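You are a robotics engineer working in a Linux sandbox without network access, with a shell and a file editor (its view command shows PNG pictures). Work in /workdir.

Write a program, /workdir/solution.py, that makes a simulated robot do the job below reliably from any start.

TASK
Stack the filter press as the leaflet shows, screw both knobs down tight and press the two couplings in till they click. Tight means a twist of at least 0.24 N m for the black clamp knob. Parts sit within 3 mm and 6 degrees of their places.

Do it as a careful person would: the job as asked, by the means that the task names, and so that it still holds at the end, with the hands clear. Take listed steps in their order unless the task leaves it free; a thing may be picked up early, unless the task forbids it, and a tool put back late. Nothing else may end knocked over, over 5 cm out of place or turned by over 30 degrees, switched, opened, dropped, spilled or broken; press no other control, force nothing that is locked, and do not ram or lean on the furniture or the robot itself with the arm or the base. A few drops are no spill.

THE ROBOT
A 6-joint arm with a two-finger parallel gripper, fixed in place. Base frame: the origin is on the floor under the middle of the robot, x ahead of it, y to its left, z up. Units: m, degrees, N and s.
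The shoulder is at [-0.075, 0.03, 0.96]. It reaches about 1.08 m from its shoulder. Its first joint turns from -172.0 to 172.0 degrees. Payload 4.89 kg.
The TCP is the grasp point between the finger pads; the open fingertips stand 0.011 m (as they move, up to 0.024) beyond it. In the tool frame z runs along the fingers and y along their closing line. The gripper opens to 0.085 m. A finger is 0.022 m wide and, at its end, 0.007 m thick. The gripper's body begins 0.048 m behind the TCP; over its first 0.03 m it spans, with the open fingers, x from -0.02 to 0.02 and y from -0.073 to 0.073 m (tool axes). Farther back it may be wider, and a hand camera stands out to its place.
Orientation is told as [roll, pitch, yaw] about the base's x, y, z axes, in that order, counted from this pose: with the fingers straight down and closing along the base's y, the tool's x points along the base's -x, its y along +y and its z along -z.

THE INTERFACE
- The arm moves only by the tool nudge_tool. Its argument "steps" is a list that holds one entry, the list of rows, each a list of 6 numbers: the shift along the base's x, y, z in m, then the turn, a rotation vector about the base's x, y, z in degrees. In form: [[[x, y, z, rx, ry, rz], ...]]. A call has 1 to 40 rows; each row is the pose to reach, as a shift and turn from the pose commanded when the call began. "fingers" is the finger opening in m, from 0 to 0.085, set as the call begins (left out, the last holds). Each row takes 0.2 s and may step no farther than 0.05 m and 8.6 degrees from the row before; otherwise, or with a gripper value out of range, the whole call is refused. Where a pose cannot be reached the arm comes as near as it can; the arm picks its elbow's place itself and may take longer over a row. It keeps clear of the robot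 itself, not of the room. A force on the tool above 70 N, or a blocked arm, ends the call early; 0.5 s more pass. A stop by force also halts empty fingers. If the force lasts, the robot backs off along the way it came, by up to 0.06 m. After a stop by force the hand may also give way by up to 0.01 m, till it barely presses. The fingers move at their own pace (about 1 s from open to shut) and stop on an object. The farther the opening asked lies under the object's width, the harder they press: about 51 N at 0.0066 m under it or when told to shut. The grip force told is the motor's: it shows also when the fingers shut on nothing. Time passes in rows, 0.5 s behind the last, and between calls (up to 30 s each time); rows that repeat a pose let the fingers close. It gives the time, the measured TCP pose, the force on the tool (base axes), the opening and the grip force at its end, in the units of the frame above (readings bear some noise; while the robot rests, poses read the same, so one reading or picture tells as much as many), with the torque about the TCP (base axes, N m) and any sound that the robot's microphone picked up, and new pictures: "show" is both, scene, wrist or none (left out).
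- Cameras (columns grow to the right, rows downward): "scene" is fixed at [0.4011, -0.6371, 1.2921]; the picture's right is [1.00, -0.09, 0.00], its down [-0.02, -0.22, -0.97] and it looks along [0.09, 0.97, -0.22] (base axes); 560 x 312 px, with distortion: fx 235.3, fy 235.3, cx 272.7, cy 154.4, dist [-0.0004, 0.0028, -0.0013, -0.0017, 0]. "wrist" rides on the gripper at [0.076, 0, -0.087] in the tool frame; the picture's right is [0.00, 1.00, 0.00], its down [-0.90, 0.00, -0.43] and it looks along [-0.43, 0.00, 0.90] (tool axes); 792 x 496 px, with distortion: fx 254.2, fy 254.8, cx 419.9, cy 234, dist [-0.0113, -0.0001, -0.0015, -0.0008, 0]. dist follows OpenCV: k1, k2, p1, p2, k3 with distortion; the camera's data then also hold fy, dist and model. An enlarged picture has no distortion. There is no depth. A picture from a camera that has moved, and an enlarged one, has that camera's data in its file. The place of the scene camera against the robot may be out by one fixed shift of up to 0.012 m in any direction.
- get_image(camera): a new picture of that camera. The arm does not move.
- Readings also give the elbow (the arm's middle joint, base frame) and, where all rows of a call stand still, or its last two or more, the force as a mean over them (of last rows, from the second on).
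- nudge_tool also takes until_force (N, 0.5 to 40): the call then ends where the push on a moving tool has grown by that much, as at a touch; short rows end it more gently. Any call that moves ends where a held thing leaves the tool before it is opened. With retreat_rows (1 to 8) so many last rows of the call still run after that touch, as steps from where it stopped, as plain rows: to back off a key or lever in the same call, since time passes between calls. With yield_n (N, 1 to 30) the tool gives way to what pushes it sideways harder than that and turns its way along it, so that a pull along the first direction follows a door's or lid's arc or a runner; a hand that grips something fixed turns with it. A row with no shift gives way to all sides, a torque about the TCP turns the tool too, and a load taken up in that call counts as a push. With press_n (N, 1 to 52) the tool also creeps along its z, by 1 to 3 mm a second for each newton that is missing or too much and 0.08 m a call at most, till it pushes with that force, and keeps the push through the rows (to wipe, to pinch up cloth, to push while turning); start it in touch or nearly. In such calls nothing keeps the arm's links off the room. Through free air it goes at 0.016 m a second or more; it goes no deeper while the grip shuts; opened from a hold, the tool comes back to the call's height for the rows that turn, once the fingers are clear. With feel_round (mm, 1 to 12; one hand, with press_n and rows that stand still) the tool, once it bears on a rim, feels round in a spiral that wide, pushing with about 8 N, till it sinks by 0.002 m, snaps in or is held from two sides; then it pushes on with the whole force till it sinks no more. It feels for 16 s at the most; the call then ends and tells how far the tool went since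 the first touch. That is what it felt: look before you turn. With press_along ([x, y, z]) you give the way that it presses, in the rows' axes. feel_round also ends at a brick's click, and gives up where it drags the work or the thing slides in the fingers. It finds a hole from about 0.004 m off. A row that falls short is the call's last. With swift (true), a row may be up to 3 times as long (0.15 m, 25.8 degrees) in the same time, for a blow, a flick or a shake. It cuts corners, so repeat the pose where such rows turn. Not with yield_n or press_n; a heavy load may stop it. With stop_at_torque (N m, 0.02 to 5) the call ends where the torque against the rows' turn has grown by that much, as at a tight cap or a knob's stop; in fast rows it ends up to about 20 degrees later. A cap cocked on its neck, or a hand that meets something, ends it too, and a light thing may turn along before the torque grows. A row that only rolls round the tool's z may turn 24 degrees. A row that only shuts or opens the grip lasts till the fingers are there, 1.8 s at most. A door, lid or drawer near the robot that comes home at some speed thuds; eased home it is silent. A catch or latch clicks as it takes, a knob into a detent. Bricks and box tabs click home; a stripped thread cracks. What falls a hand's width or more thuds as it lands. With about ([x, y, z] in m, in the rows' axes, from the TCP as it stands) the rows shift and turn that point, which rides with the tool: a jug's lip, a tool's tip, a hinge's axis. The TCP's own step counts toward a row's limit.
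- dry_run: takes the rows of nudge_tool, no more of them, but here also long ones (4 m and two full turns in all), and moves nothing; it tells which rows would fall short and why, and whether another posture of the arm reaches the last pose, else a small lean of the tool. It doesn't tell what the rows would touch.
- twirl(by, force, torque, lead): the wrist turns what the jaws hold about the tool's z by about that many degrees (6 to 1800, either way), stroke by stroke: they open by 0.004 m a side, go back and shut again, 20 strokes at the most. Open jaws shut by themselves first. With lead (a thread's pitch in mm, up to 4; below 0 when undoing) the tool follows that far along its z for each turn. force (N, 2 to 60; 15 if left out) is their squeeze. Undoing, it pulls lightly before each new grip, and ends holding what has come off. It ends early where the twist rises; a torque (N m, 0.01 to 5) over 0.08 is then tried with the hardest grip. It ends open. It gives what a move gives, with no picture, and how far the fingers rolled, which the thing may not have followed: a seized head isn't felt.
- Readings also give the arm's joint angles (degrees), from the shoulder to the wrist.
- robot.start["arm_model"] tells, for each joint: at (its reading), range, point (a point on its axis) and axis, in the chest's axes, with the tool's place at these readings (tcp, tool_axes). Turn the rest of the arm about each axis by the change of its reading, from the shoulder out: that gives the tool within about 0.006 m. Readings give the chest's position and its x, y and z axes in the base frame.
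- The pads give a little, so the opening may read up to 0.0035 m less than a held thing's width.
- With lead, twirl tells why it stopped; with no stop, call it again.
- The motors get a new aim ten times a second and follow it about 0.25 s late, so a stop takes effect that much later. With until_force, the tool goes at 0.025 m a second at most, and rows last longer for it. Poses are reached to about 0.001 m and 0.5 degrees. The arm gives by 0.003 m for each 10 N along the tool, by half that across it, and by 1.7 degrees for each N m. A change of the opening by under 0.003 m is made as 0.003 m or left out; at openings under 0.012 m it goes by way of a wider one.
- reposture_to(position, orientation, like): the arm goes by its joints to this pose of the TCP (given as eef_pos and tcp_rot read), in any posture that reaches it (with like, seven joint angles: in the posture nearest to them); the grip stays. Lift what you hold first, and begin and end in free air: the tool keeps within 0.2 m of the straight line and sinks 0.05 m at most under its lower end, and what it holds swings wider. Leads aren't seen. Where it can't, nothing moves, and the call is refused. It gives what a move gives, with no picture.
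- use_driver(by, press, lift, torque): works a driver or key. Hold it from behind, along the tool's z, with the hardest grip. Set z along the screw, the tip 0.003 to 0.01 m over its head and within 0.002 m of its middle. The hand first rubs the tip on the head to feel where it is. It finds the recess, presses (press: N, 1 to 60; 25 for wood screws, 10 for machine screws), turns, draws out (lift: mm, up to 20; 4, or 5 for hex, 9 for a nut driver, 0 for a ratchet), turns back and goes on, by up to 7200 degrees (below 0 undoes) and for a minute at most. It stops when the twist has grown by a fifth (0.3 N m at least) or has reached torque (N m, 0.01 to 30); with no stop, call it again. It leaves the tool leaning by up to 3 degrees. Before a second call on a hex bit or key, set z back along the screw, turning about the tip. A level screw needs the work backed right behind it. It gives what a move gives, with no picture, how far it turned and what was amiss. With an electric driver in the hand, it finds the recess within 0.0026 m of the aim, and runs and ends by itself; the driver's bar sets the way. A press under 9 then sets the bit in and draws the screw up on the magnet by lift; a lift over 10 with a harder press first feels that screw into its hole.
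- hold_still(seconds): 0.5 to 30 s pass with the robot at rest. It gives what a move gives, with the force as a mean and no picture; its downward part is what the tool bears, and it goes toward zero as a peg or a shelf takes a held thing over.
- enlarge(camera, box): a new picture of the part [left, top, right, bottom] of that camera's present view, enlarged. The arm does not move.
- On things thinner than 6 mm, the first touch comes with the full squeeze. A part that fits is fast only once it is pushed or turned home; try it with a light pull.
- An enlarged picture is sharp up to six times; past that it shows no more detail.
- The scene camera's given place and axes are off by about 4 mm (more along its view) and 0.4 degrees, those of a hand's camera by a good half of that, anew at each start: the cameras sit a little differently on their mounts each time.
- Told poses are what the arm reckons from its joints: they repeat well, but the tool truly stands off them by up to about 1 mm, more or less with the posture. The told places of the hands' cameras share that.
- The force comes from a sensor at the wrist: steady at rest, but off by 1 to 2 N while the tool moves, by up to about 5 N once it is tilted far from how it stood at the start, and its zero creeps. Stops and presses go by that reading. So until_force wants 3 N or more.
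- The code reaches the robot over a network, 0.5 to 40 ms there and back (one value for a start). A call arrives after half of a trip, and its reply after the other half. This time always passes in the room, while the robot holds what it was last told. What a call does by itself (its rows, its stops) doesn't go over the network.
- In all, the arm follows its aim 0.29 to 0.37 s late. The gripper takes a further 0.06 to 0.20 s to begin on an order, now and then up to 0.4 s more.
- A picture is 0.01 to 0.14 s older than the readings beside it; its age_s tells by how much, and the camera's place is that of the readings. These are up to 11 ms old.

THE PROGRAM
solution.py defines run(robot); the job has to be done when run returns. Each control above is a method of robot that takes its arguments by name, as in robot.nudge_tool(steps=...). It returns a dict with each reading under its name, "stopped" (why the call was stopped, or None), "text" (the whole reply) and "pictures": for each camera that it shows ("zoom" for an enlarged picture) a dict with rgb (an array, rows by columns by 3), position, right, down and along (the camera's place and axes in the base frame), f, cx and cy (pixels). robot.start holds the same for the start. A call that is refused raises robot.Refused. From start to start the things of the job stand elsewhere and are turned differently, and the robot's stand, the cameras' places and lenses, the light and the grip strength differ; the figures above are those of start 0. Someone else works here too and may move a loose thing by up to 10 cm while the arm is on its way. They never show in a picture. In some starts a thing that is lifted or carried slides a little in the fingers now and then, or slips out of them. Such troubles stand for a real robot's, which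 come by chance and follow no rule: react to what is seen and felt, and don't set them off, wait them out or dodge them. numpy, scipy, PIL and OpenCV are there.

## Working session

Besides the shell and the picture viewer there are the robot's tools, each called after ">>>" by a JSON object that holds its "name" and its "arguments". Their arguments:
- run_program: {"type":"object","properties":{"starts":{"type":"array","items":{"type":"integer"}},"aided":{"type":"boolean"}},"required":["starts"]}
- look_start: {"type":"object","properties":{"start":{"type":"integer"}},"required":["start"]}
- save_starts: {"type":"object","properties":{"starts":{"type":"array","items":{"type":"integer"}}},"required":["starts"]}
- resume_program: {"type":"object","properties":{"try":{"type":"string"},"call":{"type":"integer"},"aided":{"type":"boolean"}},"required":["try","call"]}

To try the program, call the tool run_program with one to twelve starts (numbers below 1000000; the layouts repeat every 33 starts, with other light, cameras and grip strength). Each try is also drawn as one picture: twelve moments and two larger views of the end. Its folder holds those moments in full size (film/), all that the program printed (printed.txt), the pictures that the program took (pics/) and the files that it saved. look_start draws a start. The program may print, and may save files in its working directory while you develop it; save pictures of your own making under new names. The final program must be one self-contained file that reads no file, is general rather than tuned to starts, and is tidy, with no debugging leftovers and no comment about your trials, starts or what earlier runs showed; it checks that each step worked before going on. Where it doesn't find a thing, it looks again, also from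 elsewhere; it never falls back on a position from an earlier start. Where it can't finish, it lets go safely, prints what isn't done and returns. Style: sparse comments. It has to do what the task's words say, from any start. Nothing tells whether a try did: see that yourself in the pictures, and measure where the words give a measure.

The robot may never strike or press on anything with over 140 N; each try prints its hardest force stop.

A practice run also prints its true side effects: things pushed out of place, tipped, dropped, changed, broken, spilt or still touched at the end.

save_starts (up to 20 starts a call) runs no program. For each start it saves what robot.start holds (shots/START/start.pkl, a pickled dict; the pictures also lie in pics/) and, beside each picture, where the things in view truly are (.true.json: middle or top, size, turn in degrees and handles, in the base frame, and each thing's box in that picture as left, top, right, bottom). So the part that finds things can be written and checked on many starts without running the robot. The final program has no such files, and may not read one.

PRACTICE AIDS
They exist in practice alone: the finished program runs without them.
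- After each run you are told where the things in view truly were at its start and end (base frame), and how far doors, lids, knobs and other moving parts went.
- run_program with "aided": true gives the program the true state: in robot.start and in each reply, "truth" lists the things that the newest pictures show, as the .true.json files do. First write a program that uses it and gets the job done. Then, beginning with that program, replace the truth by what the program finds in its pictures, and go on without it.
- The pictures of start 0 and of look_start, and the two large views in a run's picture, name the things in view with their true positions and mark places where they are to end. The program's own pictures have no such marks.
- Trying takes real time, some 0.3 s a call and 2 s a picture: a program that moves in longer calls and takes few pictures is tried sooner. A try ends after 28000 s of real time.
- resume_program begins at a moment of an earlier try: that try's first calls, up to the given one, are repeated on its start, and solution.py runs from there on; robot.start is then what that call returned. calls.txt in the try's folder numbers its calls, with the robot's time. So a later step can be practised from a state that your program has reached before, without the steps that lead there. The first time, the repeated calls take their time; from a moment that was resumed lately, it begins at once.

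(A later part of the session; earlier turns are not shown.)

View /workdir/tmp/m.png

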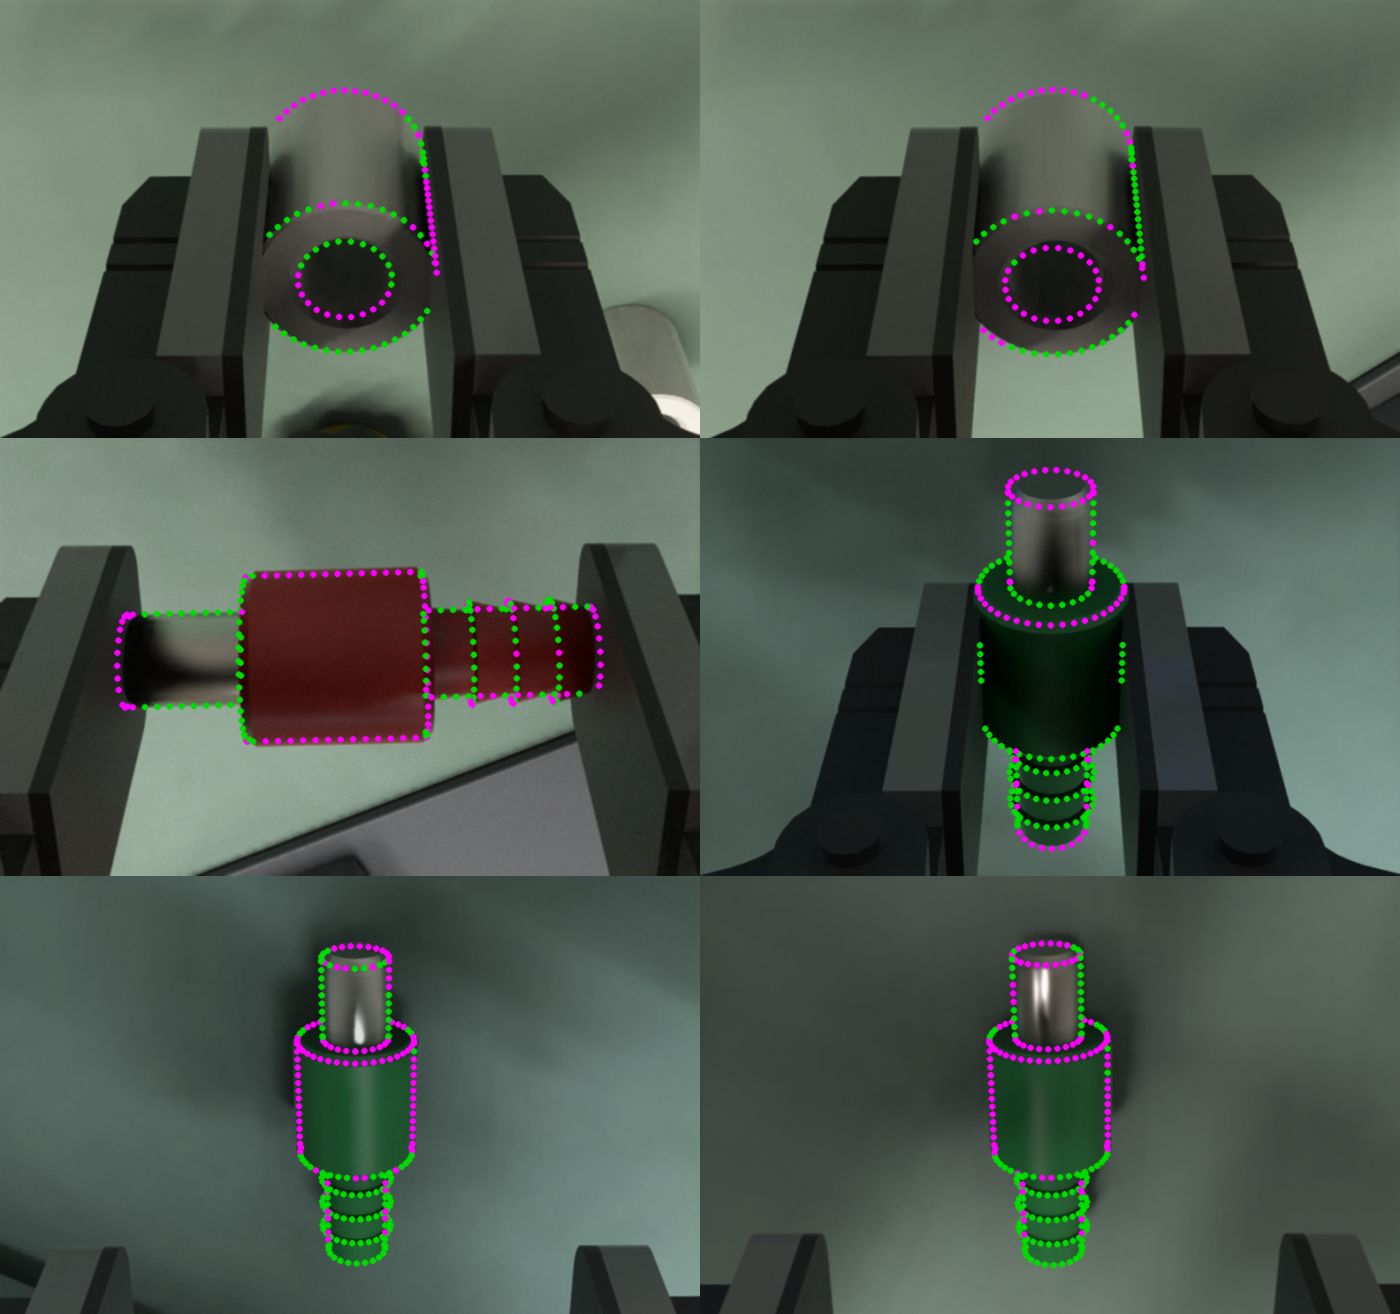

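```bash
cd /workdir && ls && wc -l src/* && cat build.sh && cat src/a_geometry* src/b_parts*
```

```text
build.sh
ib.sh
lib0.py
pics
rb.sh
runs
shots
solution.py
src
start0
tmp
  131 src/a_geometry.py
  178 src/b_parts.py
  312 src/c_vision.py
  183 src/d_arm.py
  267 src/e_plan.py
  560 src/f_job.py
 1631 total
#!/bin/bash
# build.sh [extra file appended for practice]
cd /workdir; cat src/*.py $1 > solution.py; python3 -c "import ast;ast.parse(open('solution.py').read())"
"""Assembles the filter press: the stack, two sleeves, two knobs and two couplings."""
from copy import copy
from dataclasses import dataclass
from functools import lru_cache
from itertools import islice, product
from operator import attrgetter

import cv2
import numpy as np
from scipy import ndimage
from scipy.spatial.transform import Rotation

MM = 1e-3
DEG = np.pi / 180
UP = np.array([0.0, 0.0, 1.0])
inv, norm = np.linalg.inv, np.linalg.norm


class Trouble(Exception):
    """A step went wrong; it may be tried again."""


# ---------------------------------------------------------------- geometry

def heading(angle):
    return np.array([np.cos(angle), np.sin(angle), 0.0])


def bearing(vector):
    return np.arctan2(vector[1], vector[0])


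def wrap(angle, period=2 * np.pi):
    return (angle + period / 2) % period - period / 2


def frame(origin=(0, 0, 0), turn=(0, 0, 0)):
    pose = np.eye(4)
    pose[:3, :3] = cv2.Rodrigues(np.array(turn, float))[0]
    pose[:3, 3] = origin
    return pose


def turn_between(a, b):
    return Rotation.from_matrix(b[:3, :3] @ a[:3, :3].T).as_rotvec()


def nudged(pose, shift=(0, 0, 0), turn=(0, 0, 0)):
    """The pose shifted and turned about its own origin, in base axes."""
    return frame(pose[:3, 3] + shift, turn) @ frame(-pose[:3, 3]) @ pose


def apply(pose, points):
    return np.asarray(points) @ pose[:3, :3].T + pose[:3, 3]


def tool_pose(position, azimuth, lean=0.0):
    """The camera stands out towards azimuth; the fingers lean that way from straight down."""
    return frame(position, azimuth * UP) @ frame(turn=(0, -lean, 0)) @ np.diag([1.0, -1, -1, 1])


def circle(radius, x=0, y=0, corners=32):
    angle = np.arange(corners) * 2 * np.pi / corners
    return np.c_[x + radius * np.cos(angle), y + radius * np.sin(angle)]


def rectangle(x0, x1, y0, y1):
    return np.array([[x0, y0], [x1, y0], [x1, y1], [x0, y1]], float)


def hull(outline):
    return outline[cv2.convexHull(np.float32(outline), returnPoints=False)[:, 0]]


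def trace(outline, height, step):
    """Evenly spaced points and tangents along a closed outline."""
    sides = np.roll(outline, -1, 0) - outline
    lengths = norm(sides, axis=1)
    ends = np.cumsum(lengths)
    count = max(12, int(ends[-1] / step))
    way = (np.arange(count) + 0.5) * ends[-1] / count
    side = np.searchsorted(ends, way)
    tangents = sides[side] / lengths[side, None]
    points = outline[side] + (way - ends[side] + lengths[side])[:, None] * tangents
    return np.c_[points, np.full(count, height)], np.c_[tangents, np.zeros(count)]


class Solid:
    """Prisms (outline, bottom, top) along z with flat marks (outline, height) on them, in mm."""

    def __init__(self, prisms, marks=(), step=2.0):
        self.step = step * MM
        self.prisms, self.faces = [], []
        for outline, bottom, top in prisms:
            corners = hull(outline) * MM
            sides = np.roll(corners, -1, 0) - corners
            normals = np.c_[sides[:, 1], -sides[:, 0]] / norm(sides, axis=1)[:, None]
            distances = (normals * corners).sum(1)
            notches = (distances - outline * MM @ normals.T).min(1).max()
            walls = np.c_[normals, np.zeros(len(sides)), notches - distances]
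            self.prisms.append((corners, bottom * MM, top * MM))
            self.faces.append(np.r_[walls, [[0, 0, -1, bottom * MM], [0, 0, 1, -top * MM]]])
        rims = [(outline, z) for outline, *ends in prisms for z in ends] + list(marks)
        self.rims = [trace(outline * MM, z * MM, self.step) for outline, z in rims]
        self.cloud = np.vstack([points for points, _ in self.rims])

    def hides(self, points, eye):
        hidden = np.zeros(len(points), bool)
        for faces in self.faces:
            a = points @ faces[:, :3].T + faces[:, 3] + 0.2 * MM
            b = faces[:, :3] @ eye + faces[:, 3] + 0.2 * MM
            crossing = a / np.where(a == b, 1e-12, a - b)
            enter = np.where(a > 0, np.where(b > 0, 2, crossing), 0).max(1)
            leave = np.where((a <= 0) & (b > 0), crossing, 1).min(1)
            hidden |= enter < leave
        return hidden

    def edges(self, eye):
        """Points and tangents of the edges that show from eye."""
        pieces = list(self.rims)
        for (corners, bottom, top), faces in zip(self.prisms, self.faces):
            facing = faces[:-2, :3] @ eye + faces[:-2, 3] > 0
            heights = np.arange(bottom + self.step / 2, top, self.step)
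            upright = np.tile(UP, (len(heights), 1))
            for corner in corners[facing != np.roll(facing, 1)]:
                pieces.append((np.r_[corner, 0] + heights[:, None] * UP, upright))
        points, tangents = map(np.vstack, zip(*pieces))
        shown = ~self.hides(points, eye)
        return points[shown], tangents[shown]


# ---------------------------------------------------------------- the parts

# Bounds on log red/green, log blue/green and log green, each less that of the bench top.
COLOURS = {
    'bench': ((-0.07, -0.07, -1.2), (0.07, 0.07, 0.6)),
    'blue': ((-2.0, 0.33, -2.0), (0.15, 2.0, 1.0)),
    'yellow': ((0.08, -4.0, -1.0), (0.6, -0.55, 1.0)),
    'brown': ((0.27, -0.52, -1.0), (0.62, -0.16, 0.6)),
    'red': ((0.55, -0.3, -3.0), (4.0, 0.5, 0.5)),
    'pink': ((0.26, -0.15, -3.0), (4.0, 0.4, 1.0)),
    'green': ((-3.0, -1.5, -2.0), (-0.14, -0.14, 0.6)),
    'white': ((0.05, -0.02, -0.2), (0.25, 0.22, 2.0)),
    'steel': ((0.05, -0.02, -0.7), (0.25, 0.22, 2.0)),
    'black': ((0.06, -0.03, -4.0), (0.26, 0.22, -0.25)),
    'jet': ((-0.05, -0.3, -4.0), (0.42, 0.22, -0.9)),
    'brass': ((0.12, -1.2, -1.1), (0.45, -0.2, 0.6)),
}
ROD_Y, ROD_TOP, PLATEN_TOP, SOCKET_X, SOCKET_TOP = 45, 154, 36, -60, 32    # mm
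STEM, WINDOW, RACK_TOP = 12, 22, 14
PLATE = hull(np.r_[rectangle(-20, 20, -28, 28), circle(11, ROD_Y), circle(11, -ROD_Y)])
STAR = circle(1, corners=24) * np.tile([[18.0], [15.6]], (12, 1))


@dataclass(eq=False)
class Kind:
    name: str
    form: str
    solid: Solid
    probes: list     # (colour, points) that tell it from its look-alikes
    rests: list      # ways to lie on the bench: pose, height of its outline, range of its turn
    height: float = 0.0
    width: float = 0.0
    match: float = 0.55    # the share of its edges that has to show

    @property
    def tilt(self):
        """How far its axis is from upright when it lies as it should."""
        return np.arccos(self.rests[0][0][2, 2])


def spots(outline, z):
    return np.c_[outline, np.full(len(outline), z)] * MM


def lying(radius, length):
    pose = frame((-length / 2 * MM, 0, radius * MM), (0, 90 * DEG, 0))
    return [(frame(turn=yaw * UP) @ pose, radius * MM, 180 * DEG) for yaw in (0, np.pi)]


def plate(name, colour, height, middle=None, rings=()):
    holes = [circle(4.8, ROD_Y), circle(4.8, -ROD_Y)] + [circle(r) for r in rings]
    solid = Solid([(PLATE, 0, height)], [(hole, height) for hole in holes], 2.5)
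    face = np.r_[circle(4, 31, corners=6), circle(4, -31, corners=6)]
    probes = [(colour, spots(face, height))]
    if middle:
        probes.append((middle, spots(circle(10.5, corners=8), height)))
    rests = [(frame(), height * MM, 180 * DEG)]
    return Kind(name, 'plate', solid, probes, rests, height * MM, 56 * MM)


def coupling(name, colour):
    barbs = [(circle(5), z) for z in (34, 38, 42)]
    solid = Solid([(circle(4.5), 0.3, STEM), (circle(8), STEM + 0.2, 29.5), (circle(4.2), 29.5, 46)],
                  barbs + [(circle(2.7), 46)], 1.2)
    probes = [(colour, spots(circle(6.5, corners=8), 24)), (colour, spots(circle(3.4, corners=6), 40))]
    return Kind(name, 'coupling', solid, probes, lying(8, 42), 46 * MM, 16 * MM, 0.48)


def press_part(prisms, marks=()):
    foot = [(rectangle(-74.5, 50, -84, 84), 0, 12), (circle(10.5, SOCKET_X), 12, SOCKET_TOP)]
    solid = Solid(foot + prisms, [(circle(5.6, SOCKET_X), SOCKET_TOP), *marks], 3.0)
    probes = [('steel', spots(np.r_[circle(12, -40, 60, 6), circle(12, -40, -60, 6)], 12))]
    return Kind('press', 'press', solid, probes, [(frame(), 12 * MM, 180 * DEG)], width=120 * MM)


BLUE = plate('blue plate', 'blue', 10)
YELLOW = plate('yellow frame', 'yellow', 10, rings=[WINDOW])
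WHITE_PAD = plate('white pad', 'white', 4, 'white')
BLACK_PAD = plate('black pad', 'black', 4, 'black')
BROWN_PAD = plate('brown pad', 'brown', 4, 'brown')
HEAD = plate('head plate', 'steel', 14, 'pink', rings=[5, 9, 12])
SLEEVE = Kind('sleeve', 'sleeve', Solid([(circle(9), 0, 22)], [(circle(4.6), z) for z in (0, 22)], 1.2),
              [('white', spots(circle(7, corners=8), 20.5))],
              [(frame(), 22 * MM, 1 * DEG)], 22 * MM, 18 * MM)
KNOB = Kind('knob', 'knob',
            Solid([(circle(10), 0, 8), (STAR, 8, 21)], [(circle(4.5), z) for z in (0, 21)], 1.5),
            [('black', spots(circle(10, corners=8), 18))],
            [(frame(), 21 * MM, 30 * DEG)], 21 * MM, 35 * MM)
GREEN = coupling('green coupling', 'green')
RED = coupling('red coupling', 'red')
BASE = press_part([])
PRESS = press_part([(PLATE[:, ::-1], 12, PLATEN_TOP), (circle(4, 0, ROD_Y), PLATEN_TOP, ROD_TOP),
                    (circle(4, 0, -ROD_Y), PLATEN_TOP, ROD_TOP)], [(circle(3.85), PLATEN_TOP)])
LEAFLET = Kind('leaflet', 'leaflet', Solid([(rectangle(0, 300, -210, 210), 0, 3)], step=10),
               [('steel', spots(rectangle(8, 110, -195, 195), 3))],
               [(frame((0, 0, 2 * MM), (0, -60 * DEG, 0)), 3 * MM, 120 * DEG)], width=420 * MM)

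PADS = [WHITE_PAD, BLACK_PAD, BROWN_PAD]
STACK = [BLUE, WHITE_PAD, YELLOW, BLUE, BLACK_PAD, YELLOW, BLUE, BROWN_PAD, YELLOW, HEAD]
RECIPE = STACK + [SLEEVE, SLEEVE, KNOB, KNOB, GREEN, RED]


def seat_in_press(step):
    kind = RECIPE[step]
    level = PLATEN_TOP * MM + sum(part.height for part in STACK[:step])
    if kind.form == 'plate':
        return frame(level * UP, 90 * DEG * UP)
    if kind is GREEN:
        return frame(np.array([SOCKET_X, 0, SOCKET_TOP - STEM]) * MM)
    if kind is RED:
        return frame((level - STEM * MM) * UP)
    return frame((0, (-1) ** step * ROD_Y * MM, level + SLEEVE.height * (kind is KNOB)))


@dataclass(eq=False)
class Thing:
    kind: Kind
    pose: np.ndarray
    quality: float = 0.0

    @property
    def cloud(self):
        return apply(self.pose, self.kind.solid.cloud)

    @property
    def middle(self):
        return apply(self.pose, self.kind.height / 2 * UP)

    @property
    def tilt(self):
        return np.arccos(np.clip(self.pose[2, 2], -1, 1))

    @property
    def askew(self):
        return abs(self.tilt - self.kind.tilt)

    def turned(self, turn):
        return self.carried(frame(self.middle, turn) @ frame(-self.middle))

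    def tilted_to(self, tilt):
        return self.turned((tilt - self.tilt) * heading(bearing(self.pose[:3, 2]) + 90 * DEG))

    def settled(self, floor, play=6 * MM):
        """Laid squarely on a face or side, and on the floor, as far as it nearly lies so."""
        square = np.round(self.tilt / (90 * DEG)) * 90 * DEG
        near = abs(self.tilt - square) < (4 if self.kind.form == 'plate' else 14) * DEG
        thing = self.tilted_to(square) if near else self
        lift = thing.cloud[:, 2].min() - floor
        return thing.carried(frame(-lift * UP)) if lift < play else thing

    def gripped(self):
        """In tool axes: the fingers turn a round part that lies nearly square to them fully so."""
        x, y, z = axis = self.pose[:3, 2]
        if self.kind.form == 'plate' or abs(y) > 0.25:
            return self
        return self.turned(np.cross(axis, (x, 0, z)))

    def carried(self, pose):
        return Thing(self.kind, pose @ self.pose, self.quality)

    def same_as(self, other, tolerance):
        if norm(self.middle - other.middle) > tolerance:
            return False
        gaps = norm(self.cloud[::8, None] - other.cloud, axis=2).min(1)
        return gaps.max() < tolerance + self.kind.solid.step / 2

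    def overlaps(self, other):
        core = np.vstack([self.middle + share * (self.cloud - self.middle) for share in (0.2, 0.45, 0.65)])
        core = core[norm(core - self.middle, axis=1) > WINDOW * MM * (self.kind is YELLOW)]
        local = apply(inv(other.pose), core)
        return any((local @ faces[:, :3].T + faces[:, 3] < -0.7 * MM).all(1).any()
                   for faces in other.kind.solid.faces)

    def hides(self, points, eye):
        back = inv(self.pose)
        return self.kind.solid.hides(apply(back, points), apply(back, eye))
```

```bash
cd /workdir && cat src/c_vision*
```

```text
# ---------------------------------------------------------------- vision

def fingertip(opening):
    """How far the fingertips stand beyond the TCP."""
    return np.sqrt(0.0575 ** 2 - (opening / 2 - 0.0055) ** 2) - 0.033


class View:
    """A picture of the hand camera; mount is the camera's pose in tool axes."""

    def __init__(self, picture, tool, opening, mount):
        self.tool, self.opening, self.load = tool, opening, []
        self.focal = np.array([picture['f'], picture.get('fy', picture['f'])])
        self.centre = np.array([picture['cx'], picture['cy']]) - 0.5
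        self.distortion = picture.get('dist', np.zeros(5))
        self.remount(mount)
        self.image = cv2.GaussianBlur(np.float32(picture['rgb']), (0, 0), 0.8)
        self.size = np.array(self.image.shape[1::-1])
        self.tone = self.bench_tone()

    def remount(self, mount):
        self.camera = self.tool @ mount
        self.eye = self.camera[:3, 3]

    def in_tool_axes(self):
        view = copy(self)
        view.tool, view.load = frame(), []
        view.remount(inv(self.tool) @ self.camera)
        return view

    @staticmethod
    def tones(rgb):
        red, green, blue = np.moveaxis(np.log(rgb + 4), -1, 0)
        return np.stack([red - green, blue - green, green], -1)

    def bench_tone(self):
        """The bench top is the largest pale green area."""
        tones = self.tones(cv2.blur(self.image, (4, 4))[:self.size[1] * 6 // 10:4, ::4]).reshape(-1, 3)
        pale = tones[(np.abs(tones[:, :2] + 0.1) < 0.2).all(1) & (tones[:, 2] > 3.8)]
        if len(pale) < 100:
            return np.median(tones, 0)
        tone = np.median(pale[np.argsort(pale[:, 0] + pale[:, 1])[:len(pale) // 6]], 0)
        for _ in range(4):
            distance = norm(pale[:, :2] - tone[:2], axis=1)
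            tone = np.median(pale[distance <= max(0.05, distance.min())], 0)
        return tone

    def project(self, points):
        local = (points - self.eye) @ self.camera[:3, :3]
        depth = np.maximum(local[..., 2], 0.01)
        x, y = np.clip(local[..., 0] / depth, -2, 2), np.clip(local[..., 1] / depth, -2, 2)
        k1, k2, p1, p2, k3 = self.distortion
        r2 = x * x + y * y
        k = 1 + r2 * (k1 + r2 * (k2 + r2 * k3))
        bent = [x * k + 2 * p1 * x * y + p2 * (r2 + 2 * x * x),
                y * k + 2 * p2 * x * y + p1 * (r2 + 2 * y * y)]
        return np.stack(bent, -1) * self.focal + self.centre

    def sees(self, points, blockers=()):
        pixels = self.project(points)
        seen = ((pixels > 3) & (pixels < self.size - 4)).all(-1)
        seen &= (points - self.eye) @ self.camera[:3, 2] > 0.03
        back, tip = inv(self.tool), fingertip(self.opening)
        eye, local = apply(back, self.eye), apply(back, points)
        for x in (12 * MM, 0, -12 * MM):
            part = (eye[0] - x) / np.maximum(eye[0] - local[..., 0], 1e-6)
            y, z = (eye[i] + part * (local[..., i] - eye[i]) for i in (1, 2))
            beside = np.abs(y) - self.opening / 2
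            finger = (beside > -1 * MM) & (beside < 16 * MM + 0.8 * (tip - z)) & (z < tip + 2 * MM)
            seen &= ~((part < 1) & (finger | (z < np.minimum(np.abs(y) / 2 - 44 * MM, -30 * MM))))
        for blocker in [*self.load, *blockers]:
            seen[seen] = ~blocker.hides(points[seen], self.eye)
        return seen

    def sample(self, pixels):
        count = pixels.size // 2
        grid = np.resize(np.float32(pixels), (count // 256 + 1, 256, 2))
        colours = cv2.remap(self.image, grid, None, cv2.INTER_LINEAR, None, cv2.BORDER_REPLICATE)
        return colours.reshape(-1, 3)[:count].reshape(*pixels.shape[:-1], 3)

    def is_colour(self, colour, points, shaded=False):
        tones = self.tones(self.sample(self.project(points))) - self.tone
        low, high = COLOURS[colour]
        return ((tones > low) & (tones < high))[..., :2 if shaded else 3].all(-1)

    def edge_offsets(self, points, tangents, reach):
        """How far the nearest edge lies from each point, and the way in which that counts."""
        pixels = self.project(points)
        slopes = np.stack([self.project(points + axis) - pixels for axis in np.eye(3) * 1e-5], -1)
        along = np.einsum('nij,nj->ni', slopes, tangents)
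        along /= norm(along, axis=1)[:, None] + 1e-12
        across = along[:, ::-1] * [1, -1]
        way = np.einsum('nij,ni->nj', slopes, across) / 1e-5
        scale = norm(way, axis=1) + 1e-9
        span = np.clip(reach * np.median(scale), 1.5, 30)
        steps = np.arange(-int(2 * span) - 3, int(2 * span) + 4) / 2
        line = pixels[:, None] + steps[:, None] * across[:, None]
        profile = sum(self.sample(line + k * along[:, None]) for k in (-1.2, 0, 1.2)) / 3
        slope = norm(profile[:, 2:] - profile[:, :-2], axis=2)
        before, here, after, steps = slope[:, :-2], slope[:, 1:-1], slope[:, 2:], steps[2:-2]
        merit = np.sqrt(here) * np.exp(-(steps / span) ** 2)
        merit *= (here >= after) & (here > before) & (here > 4)
        best = np.arange(len(points)), merit.argmax(1)
        bend = np.minimum(before[best] - 2 * here[best] + after[best], -1e-6)
        offsets = steps[best[1]] + 0.25 * (before[best] - after[best]) / bend
        noise = np.hypot(0.15 * MM, 0.45 / scale)
        return np.where(merit[best] > 0, offsets / scale, 1.0), way / scale[:, None], noise


FLAT = np.array([20 * MM, 20 * MM, 0, 0, 0, 20 * DEG])
LEVEL = np.array([20 * MM, 20 * MM, 10 * MM, 0, 0, 20 * DEG])
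FREE = np.array([8 * MM, 8 * MM, 8 * MM, 15 * DEG, 15 * DEG, 15 * DEG])
HELD = np.array([5 * MM, 1 * MM, 5 * MM, 1 * DEG, 8 * DEG, 1.5 * DEG])
QUALITY = attrgetter('quality')


def fit(thing, views, slack, reach=3 * MM, blockers=(), mount=None):
    """Moves the thing's edges onto those in the views; a given mount is adjusted with it."""
    pose, total = thing.pose, np.zeros(12)
    slack = np.r_[slack, np.repeat([6 * MM, 0.6 * DEG], 3) * (mount is not None)]
    free = slack > 0
    # The arm's own error shifts each view a little against the others.
    scatter = 0.65 * MM if mount is not None else 0.35 * MM * (len(views) > 1)
    for reach in np.geomspace(reach, max(0.8 * MM, 3 * scatter), 6 if reach > 5 * MM else 4):
        rows, offsets, noises = [], [], []
        for view in views:
            points, tangents = thing.kind.solid.edges(apply(inv(pose), view.eye))
            points, tangents = apply(pose, points), tangents @ pose[:3, :3].T
            seen = view.sees(points, blockers)
            if seen.sum() < 0.25 * len(seen):
                continue
            points, axes = points[seen], view.camera[:3, :3]
            offset, way, noise = view.edge_offsets(points, tangents[seen], reach)
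            rows.append(np.c_[way, np.cross(points - pose[:3, 3], way),
                              -way @ axes, -np.cross(points - view.eye, way) @ axes])
            offsets.append(offset)
            noises.append(noise)
        if not rows:
            return Thing(thing.kind, thing.pose)
        noise = np.maximum(np.concatenate(noises), scatter)
        rows, offset = np.vstack(rows)[:, free] / noise[:, None], np.concatenate(offsets) / noise
        prior, change = 9 / slack[free] ** 2, np.zeros(12)
        for i in range(7):
            width = np.maximum(1.5, reach * 0.7 ** i / noise)
            weighted = rows.T / (1 + ((offset - rows @ change[free]) / width) ** 2) ** 2
            change[free] = np.linalg.solve(weighted @ rows + np.diag(prior),
                                           weighted @ offset - prior * total[free])
        total += change
        pose = nudged(pose, change[:3], change[3:6])
        if mount is not None:
            mount[:] = mount @ frame(change[6:9], change[9:])
            for view in views:
                view.remount(mount)
    return Thing(thing.kind, pose, np.mean(np.abs(offset - rows @ change[free]) < 1.8))


def coloured_right(thing, views, blockers=(), shaded=False):
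    if thing.kind is KNOB and thing.askew > 20 * DEG:
        return True    # its brass boss may cover the black
    for colour, points in thing.kind.probes:
        points = apply(thing.pose, points)
        votes = np.concatenate([view.is_colour(colour, points, shaded)[view.sees(points, blockers)]
                                for view in views])
        if len(votes) < len(points) / 2 or votes.mean() < 0.55:
            return False
    return True


def level_grid(low, high, level, cell):
    x, y = np.meshgrid(np.arange(low[0], high[0], cell), np.arange(low[1], high[1], cell),
                       indexing='ij')
    return np.stack([x, y, np.full(x.shape, level)], -1)


def patches(view, kind, centre, half, level, blockers):
    """The areas near centre that have the kind's colour and are not too broad for it."""
    grid = level_grid(centre - half, centre + half, level, 3 * MM)
    mask = np.uint8(view.is_colour(kind.probes[0][0], grid))
    broad = np.ones((int(2.2 * kind.width / (3 * MM)) | 1,) * 2)
    mask = cv2.morphologyEx(mask, cv2.MORPH_TOPHAT, broad, borderValue=0)
    mask = ndimage.binary_opening(mask, np.ones((2, 2)))
    mask &= norm(grid - view.eye, axis=-1) < 2.6 * (view.eye[2] - level)
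    mask[mask] = view.sees(grid[mask], blockers)
    labels, _ = ndimage.label(mask, np.ones((3, 3)))
    areas = [grid[box][labels[box] == i + 1] for i, box in enumerate(ndimage.find_objects(labels))]
    return [area for area in areas if len(area) * (3 * MM) ** 2 > 0.1 * kind.width ** 2]


def edge_field(view, grid):
    """The direction of edges as a doubled angle, so that their sign does not count."""
    image = view.sample(view.project(grid))
    field = ((cv2.Sobel(image, -1, 0, 1) + 1j * cv2.Sobel(image, -1, 1, 0)) ** 2).sum(-1)
    field *= view.sees(grid) / (np.abs(field) + 60 ** 2)
    return cv2.GaussianBlur(np.float32(np.dstack([field.real, field.imag])), (0, 0), 0.8)


def search(view, kind, centre, half, floor, blockers=()):
    """Likely poses of a kind near centre: its outline is slid over the areas of its colour."""
    found = []
    for rest, level, span in kind.rests:
        points, tangents = kind.solid.edges(apply(inv(rest), 3 * UP))
        points, tangents = apply(rest, points), tangents @ rest[:3, :3].T
        near = (np.abs(points[:, 2] - level - 4 * MM) < 5 * MM) & (np.abs(tangents[:, 2]) < 0.5)
        radius = norm(points[near, :2], axis=1).max()
        cell = np.clip(radius / 22, 1 * MM, 3.5 * MM)
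        margin = int(radius / cell) + 2
        yaws = bearing(centre) + np.arange(-span / 2, span / 2, 2.4 * cell / radius)
        templates = np.zeros((len(yaws), 2 * margin + 1, 2 * margin + 1, 2), np.float32)
        for template, yaw in zip(templates, yaws):
            at = np.round(apply(frame(turn=yaw * UP), points[near])[:, :2] / cell).astype(int)
            twice = 2 * (bearing(tangents[near].T) + yaw)
            np.add.at(template, tuple(at.T + margin), -np.c_[np.cos(twice), np.sin(twice)] / len(at))
        for area in patches(view, kind, centre, half, floor + level, blockers):
            border = (margin + 6) * cell
            grid = level_grid(area.min(0) - border, area.max(0) + border, floor + level, cell)
            field = edge_field(view, grid)
            scores = [cv2.matchTemplate(field, template, cv2.TM_CCORR) for template in templates]
            best, turn = np.max(scores, 0), np.argmax(scores, 0)
            peaks = (best == ndimage.maximum_filter(best, max(5, margin // 2))) & (best > 0.14)
            for i, j in np.argwhere(peaks):
                place = grid[i + margin, j + margin] - level * UP
                found.append(Thing(kind, frame(place, yaws[turn[i, j]] * UP) @ rest, best[i, j]))
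    found.sort(key=QUALITY, reverse=True)
    return list(islice((thing for thing in found if coloured_right(thing, [view], blockers)), 6))


def recognise(kind, count, views, centre, half, floor, blockers=(), lifts=(0, 13 * MM)):
    """Up to count things of a kind near centre, on the floor or lifted off it."""
    guesses = [(guess, view.eye) for view in views
               for guess in search(view, kind, centre, half, floor + np.mean(lifts), blockers)]
    tried, found, slack = [], [], LEVEL if len(views) > 1 else FLAT
    for guess, eye in sorted(guesses, key=lambda pair: -pair[0].quality):
        ray = guess.middle - eye
        for lift in lifts:
            start = Thing(kind, nudged(guess.pose, ray / ray[2] * (lift - np.mean(lifts))))
            if any(start.same_as(other, 3 * MM) for other in tried):
                continue
            thing = fit(start, views, slack, 4 * MM + 2 * kind.solid.step, blockers)
            tried += [start, thing]
            play = 4 * MM + kind.solid.step
            resting = -play < thing.cloud[:, 2].min() - floor < max(lifts) + play
            if thing.quality > kind.match and resting and coloured_right(thing, views, blockers):
                rivals = [old for old in found if norm((old.middle - thing.middle)[:2]) < 0.9 * kind.width]
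                if all(old.quality < thing.quality for old in rivals):
                    found = [old for old in found if old not in rivals] + [thing]
        if sum(thing.quality > 0.82 for thing in found) >= count:
            break
    return sorted(found, key=QUALITY, reverse=True)[:count]


def tumble(guess, views, floor, known, margin):
    """The best fit that is found by tilting a guess every way, or None."""
    kind, middle = guess.kind, guess.middle
    fits = [fit(guess, views, FREE, 4 * MM, known)]
    tilts = (45, 90, 135, 175) if kind is KNOB else (90,) if kind is SLEEVE else (18, 36)
    turns = [0 * UP] + [tilt * DEG * heading(way * 45 * DEG) for tilt in tilts for way in range(8)]
    for _ in range(1 + 2 * (kind in (SLEEVE, KNOB))):
        if kind in (SLEEVE, KNOB):
            guess = Thing(kind, frame(middle - kind.height / 2 * UP))
        starts = [guess.turned(turn) for turn in turns]
        starts = [start.carried(frame(max(0, floor - start.cloud[:, 2].min()) * UP)) for start in starts]
        fits = sorted(fits + [fit(start, views, FREE, 8 * MM, known) for start in starts], key=QUALITY)
        if fits[-1].quality < 0.4 or fits[-1].quality > 0.7:
            break
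        middle = np.mean([thing.middle for thing in fits[-4:]], 0)
    fits = [fit(thing, views, FREE, 3 * MM, known) for thing in fits[-4:]]
    return max((thing for thing in fits
                if thing.quality > kind.match + margin and thing.cloud[:, 2].min() > floor - 4 * MM
                and coloured_right(thing, views, known, shaded=True) and not any(map(thing.overlaps, known))),
               key=QUALITY, default=None)


def lumps(kind, views, centre, floor, known):
    """Places where all views agree on a spot of a sleeve's or knob's colours and size, best first."""
    colours, cell = ('jet', 'brass') if kind is KNOB else ('white',), 4 * MM
    grids, merits = [], []
    for lift in np.arange(0.01, 0.18, 0.007):
        grid = level_grid(centre - 0.55, centre + 0.55, floor + lift, cell)
        near = norm((grid - centre)[..., :2], axis=-1) < (0.8 if lift < 0.045 else 0.14)
        hits = np.any([[view.is_colour(colour, grid[near]) for view in views] for colour in colours], 0)
        near[near] = twice = hits.sum(0) > 1
        seen = np.array([view.sees(grid[near], known) for view in views])
        share = np.zeros(near.shape, np.float32)
        share[near] = ((hits[:, twice] & seen).sum(0) / (seen.sum(0) + 0.7)) ** 2
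        inner, outer = (cv2.GaussianBlur(share, (0, 0), k * kind.width / cell) for k in (0.25, 0.7))
        grids.append(grid)
        merits.append((inner - 1.2 * outer) * (1 - 2 * lift - norm(grid - centre, axis=-1) / 2))
    merits = np.array(merits)
    peaks = merits == np.maximum(ndimage.maximum_filter(merits, 7), 0.03)
    places = np.array(grids)[peaks][np.argsort(-merits[peaks])]
    return [Thing(kind, frame(place - kind.height / 2 * UP)) for place in places]


def outlines(kind, views, centre, floor, known):
    """Poses at any height on which the views' outline searches agree, best first."""
    guesses = [guess for view, lift in product(views, np.arange(0, 0.17, 0.012))
               for guess in search(view, kind, centre, 0.55 if lift < 0.03 else 0.14, floor + lift, known)]
    middles = np.reshape([guess.middle for guess in guesses], (-1, 3))
    near = np.exp(-(norm(middles[:, None] - middles, axis=2) / (8 * MM)) ** 2)
    support = near @ [guess.quality for guess in guesses]
    for _ in guesses:
        best = support.argmax()
        support *= 1 - near[best] ** 0.2
        yield guesses[best]


def rummage(kind, views, centre, floor, known):
    """Rough matches for a part that lies tilted, overturned or on top of something."""
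    guesses = (lumps if kind in (SLEEVE, KNOB) else outlines)(kind, views, centre, floor, known)
    guesses = (guess for guess in guesses if not any(guess.same_as(other, 12 * MM) for other in known))
    return filter(None, (tumble(guess, views, floor, known, 0.02) for guess in islice(guesses, 12)))
```

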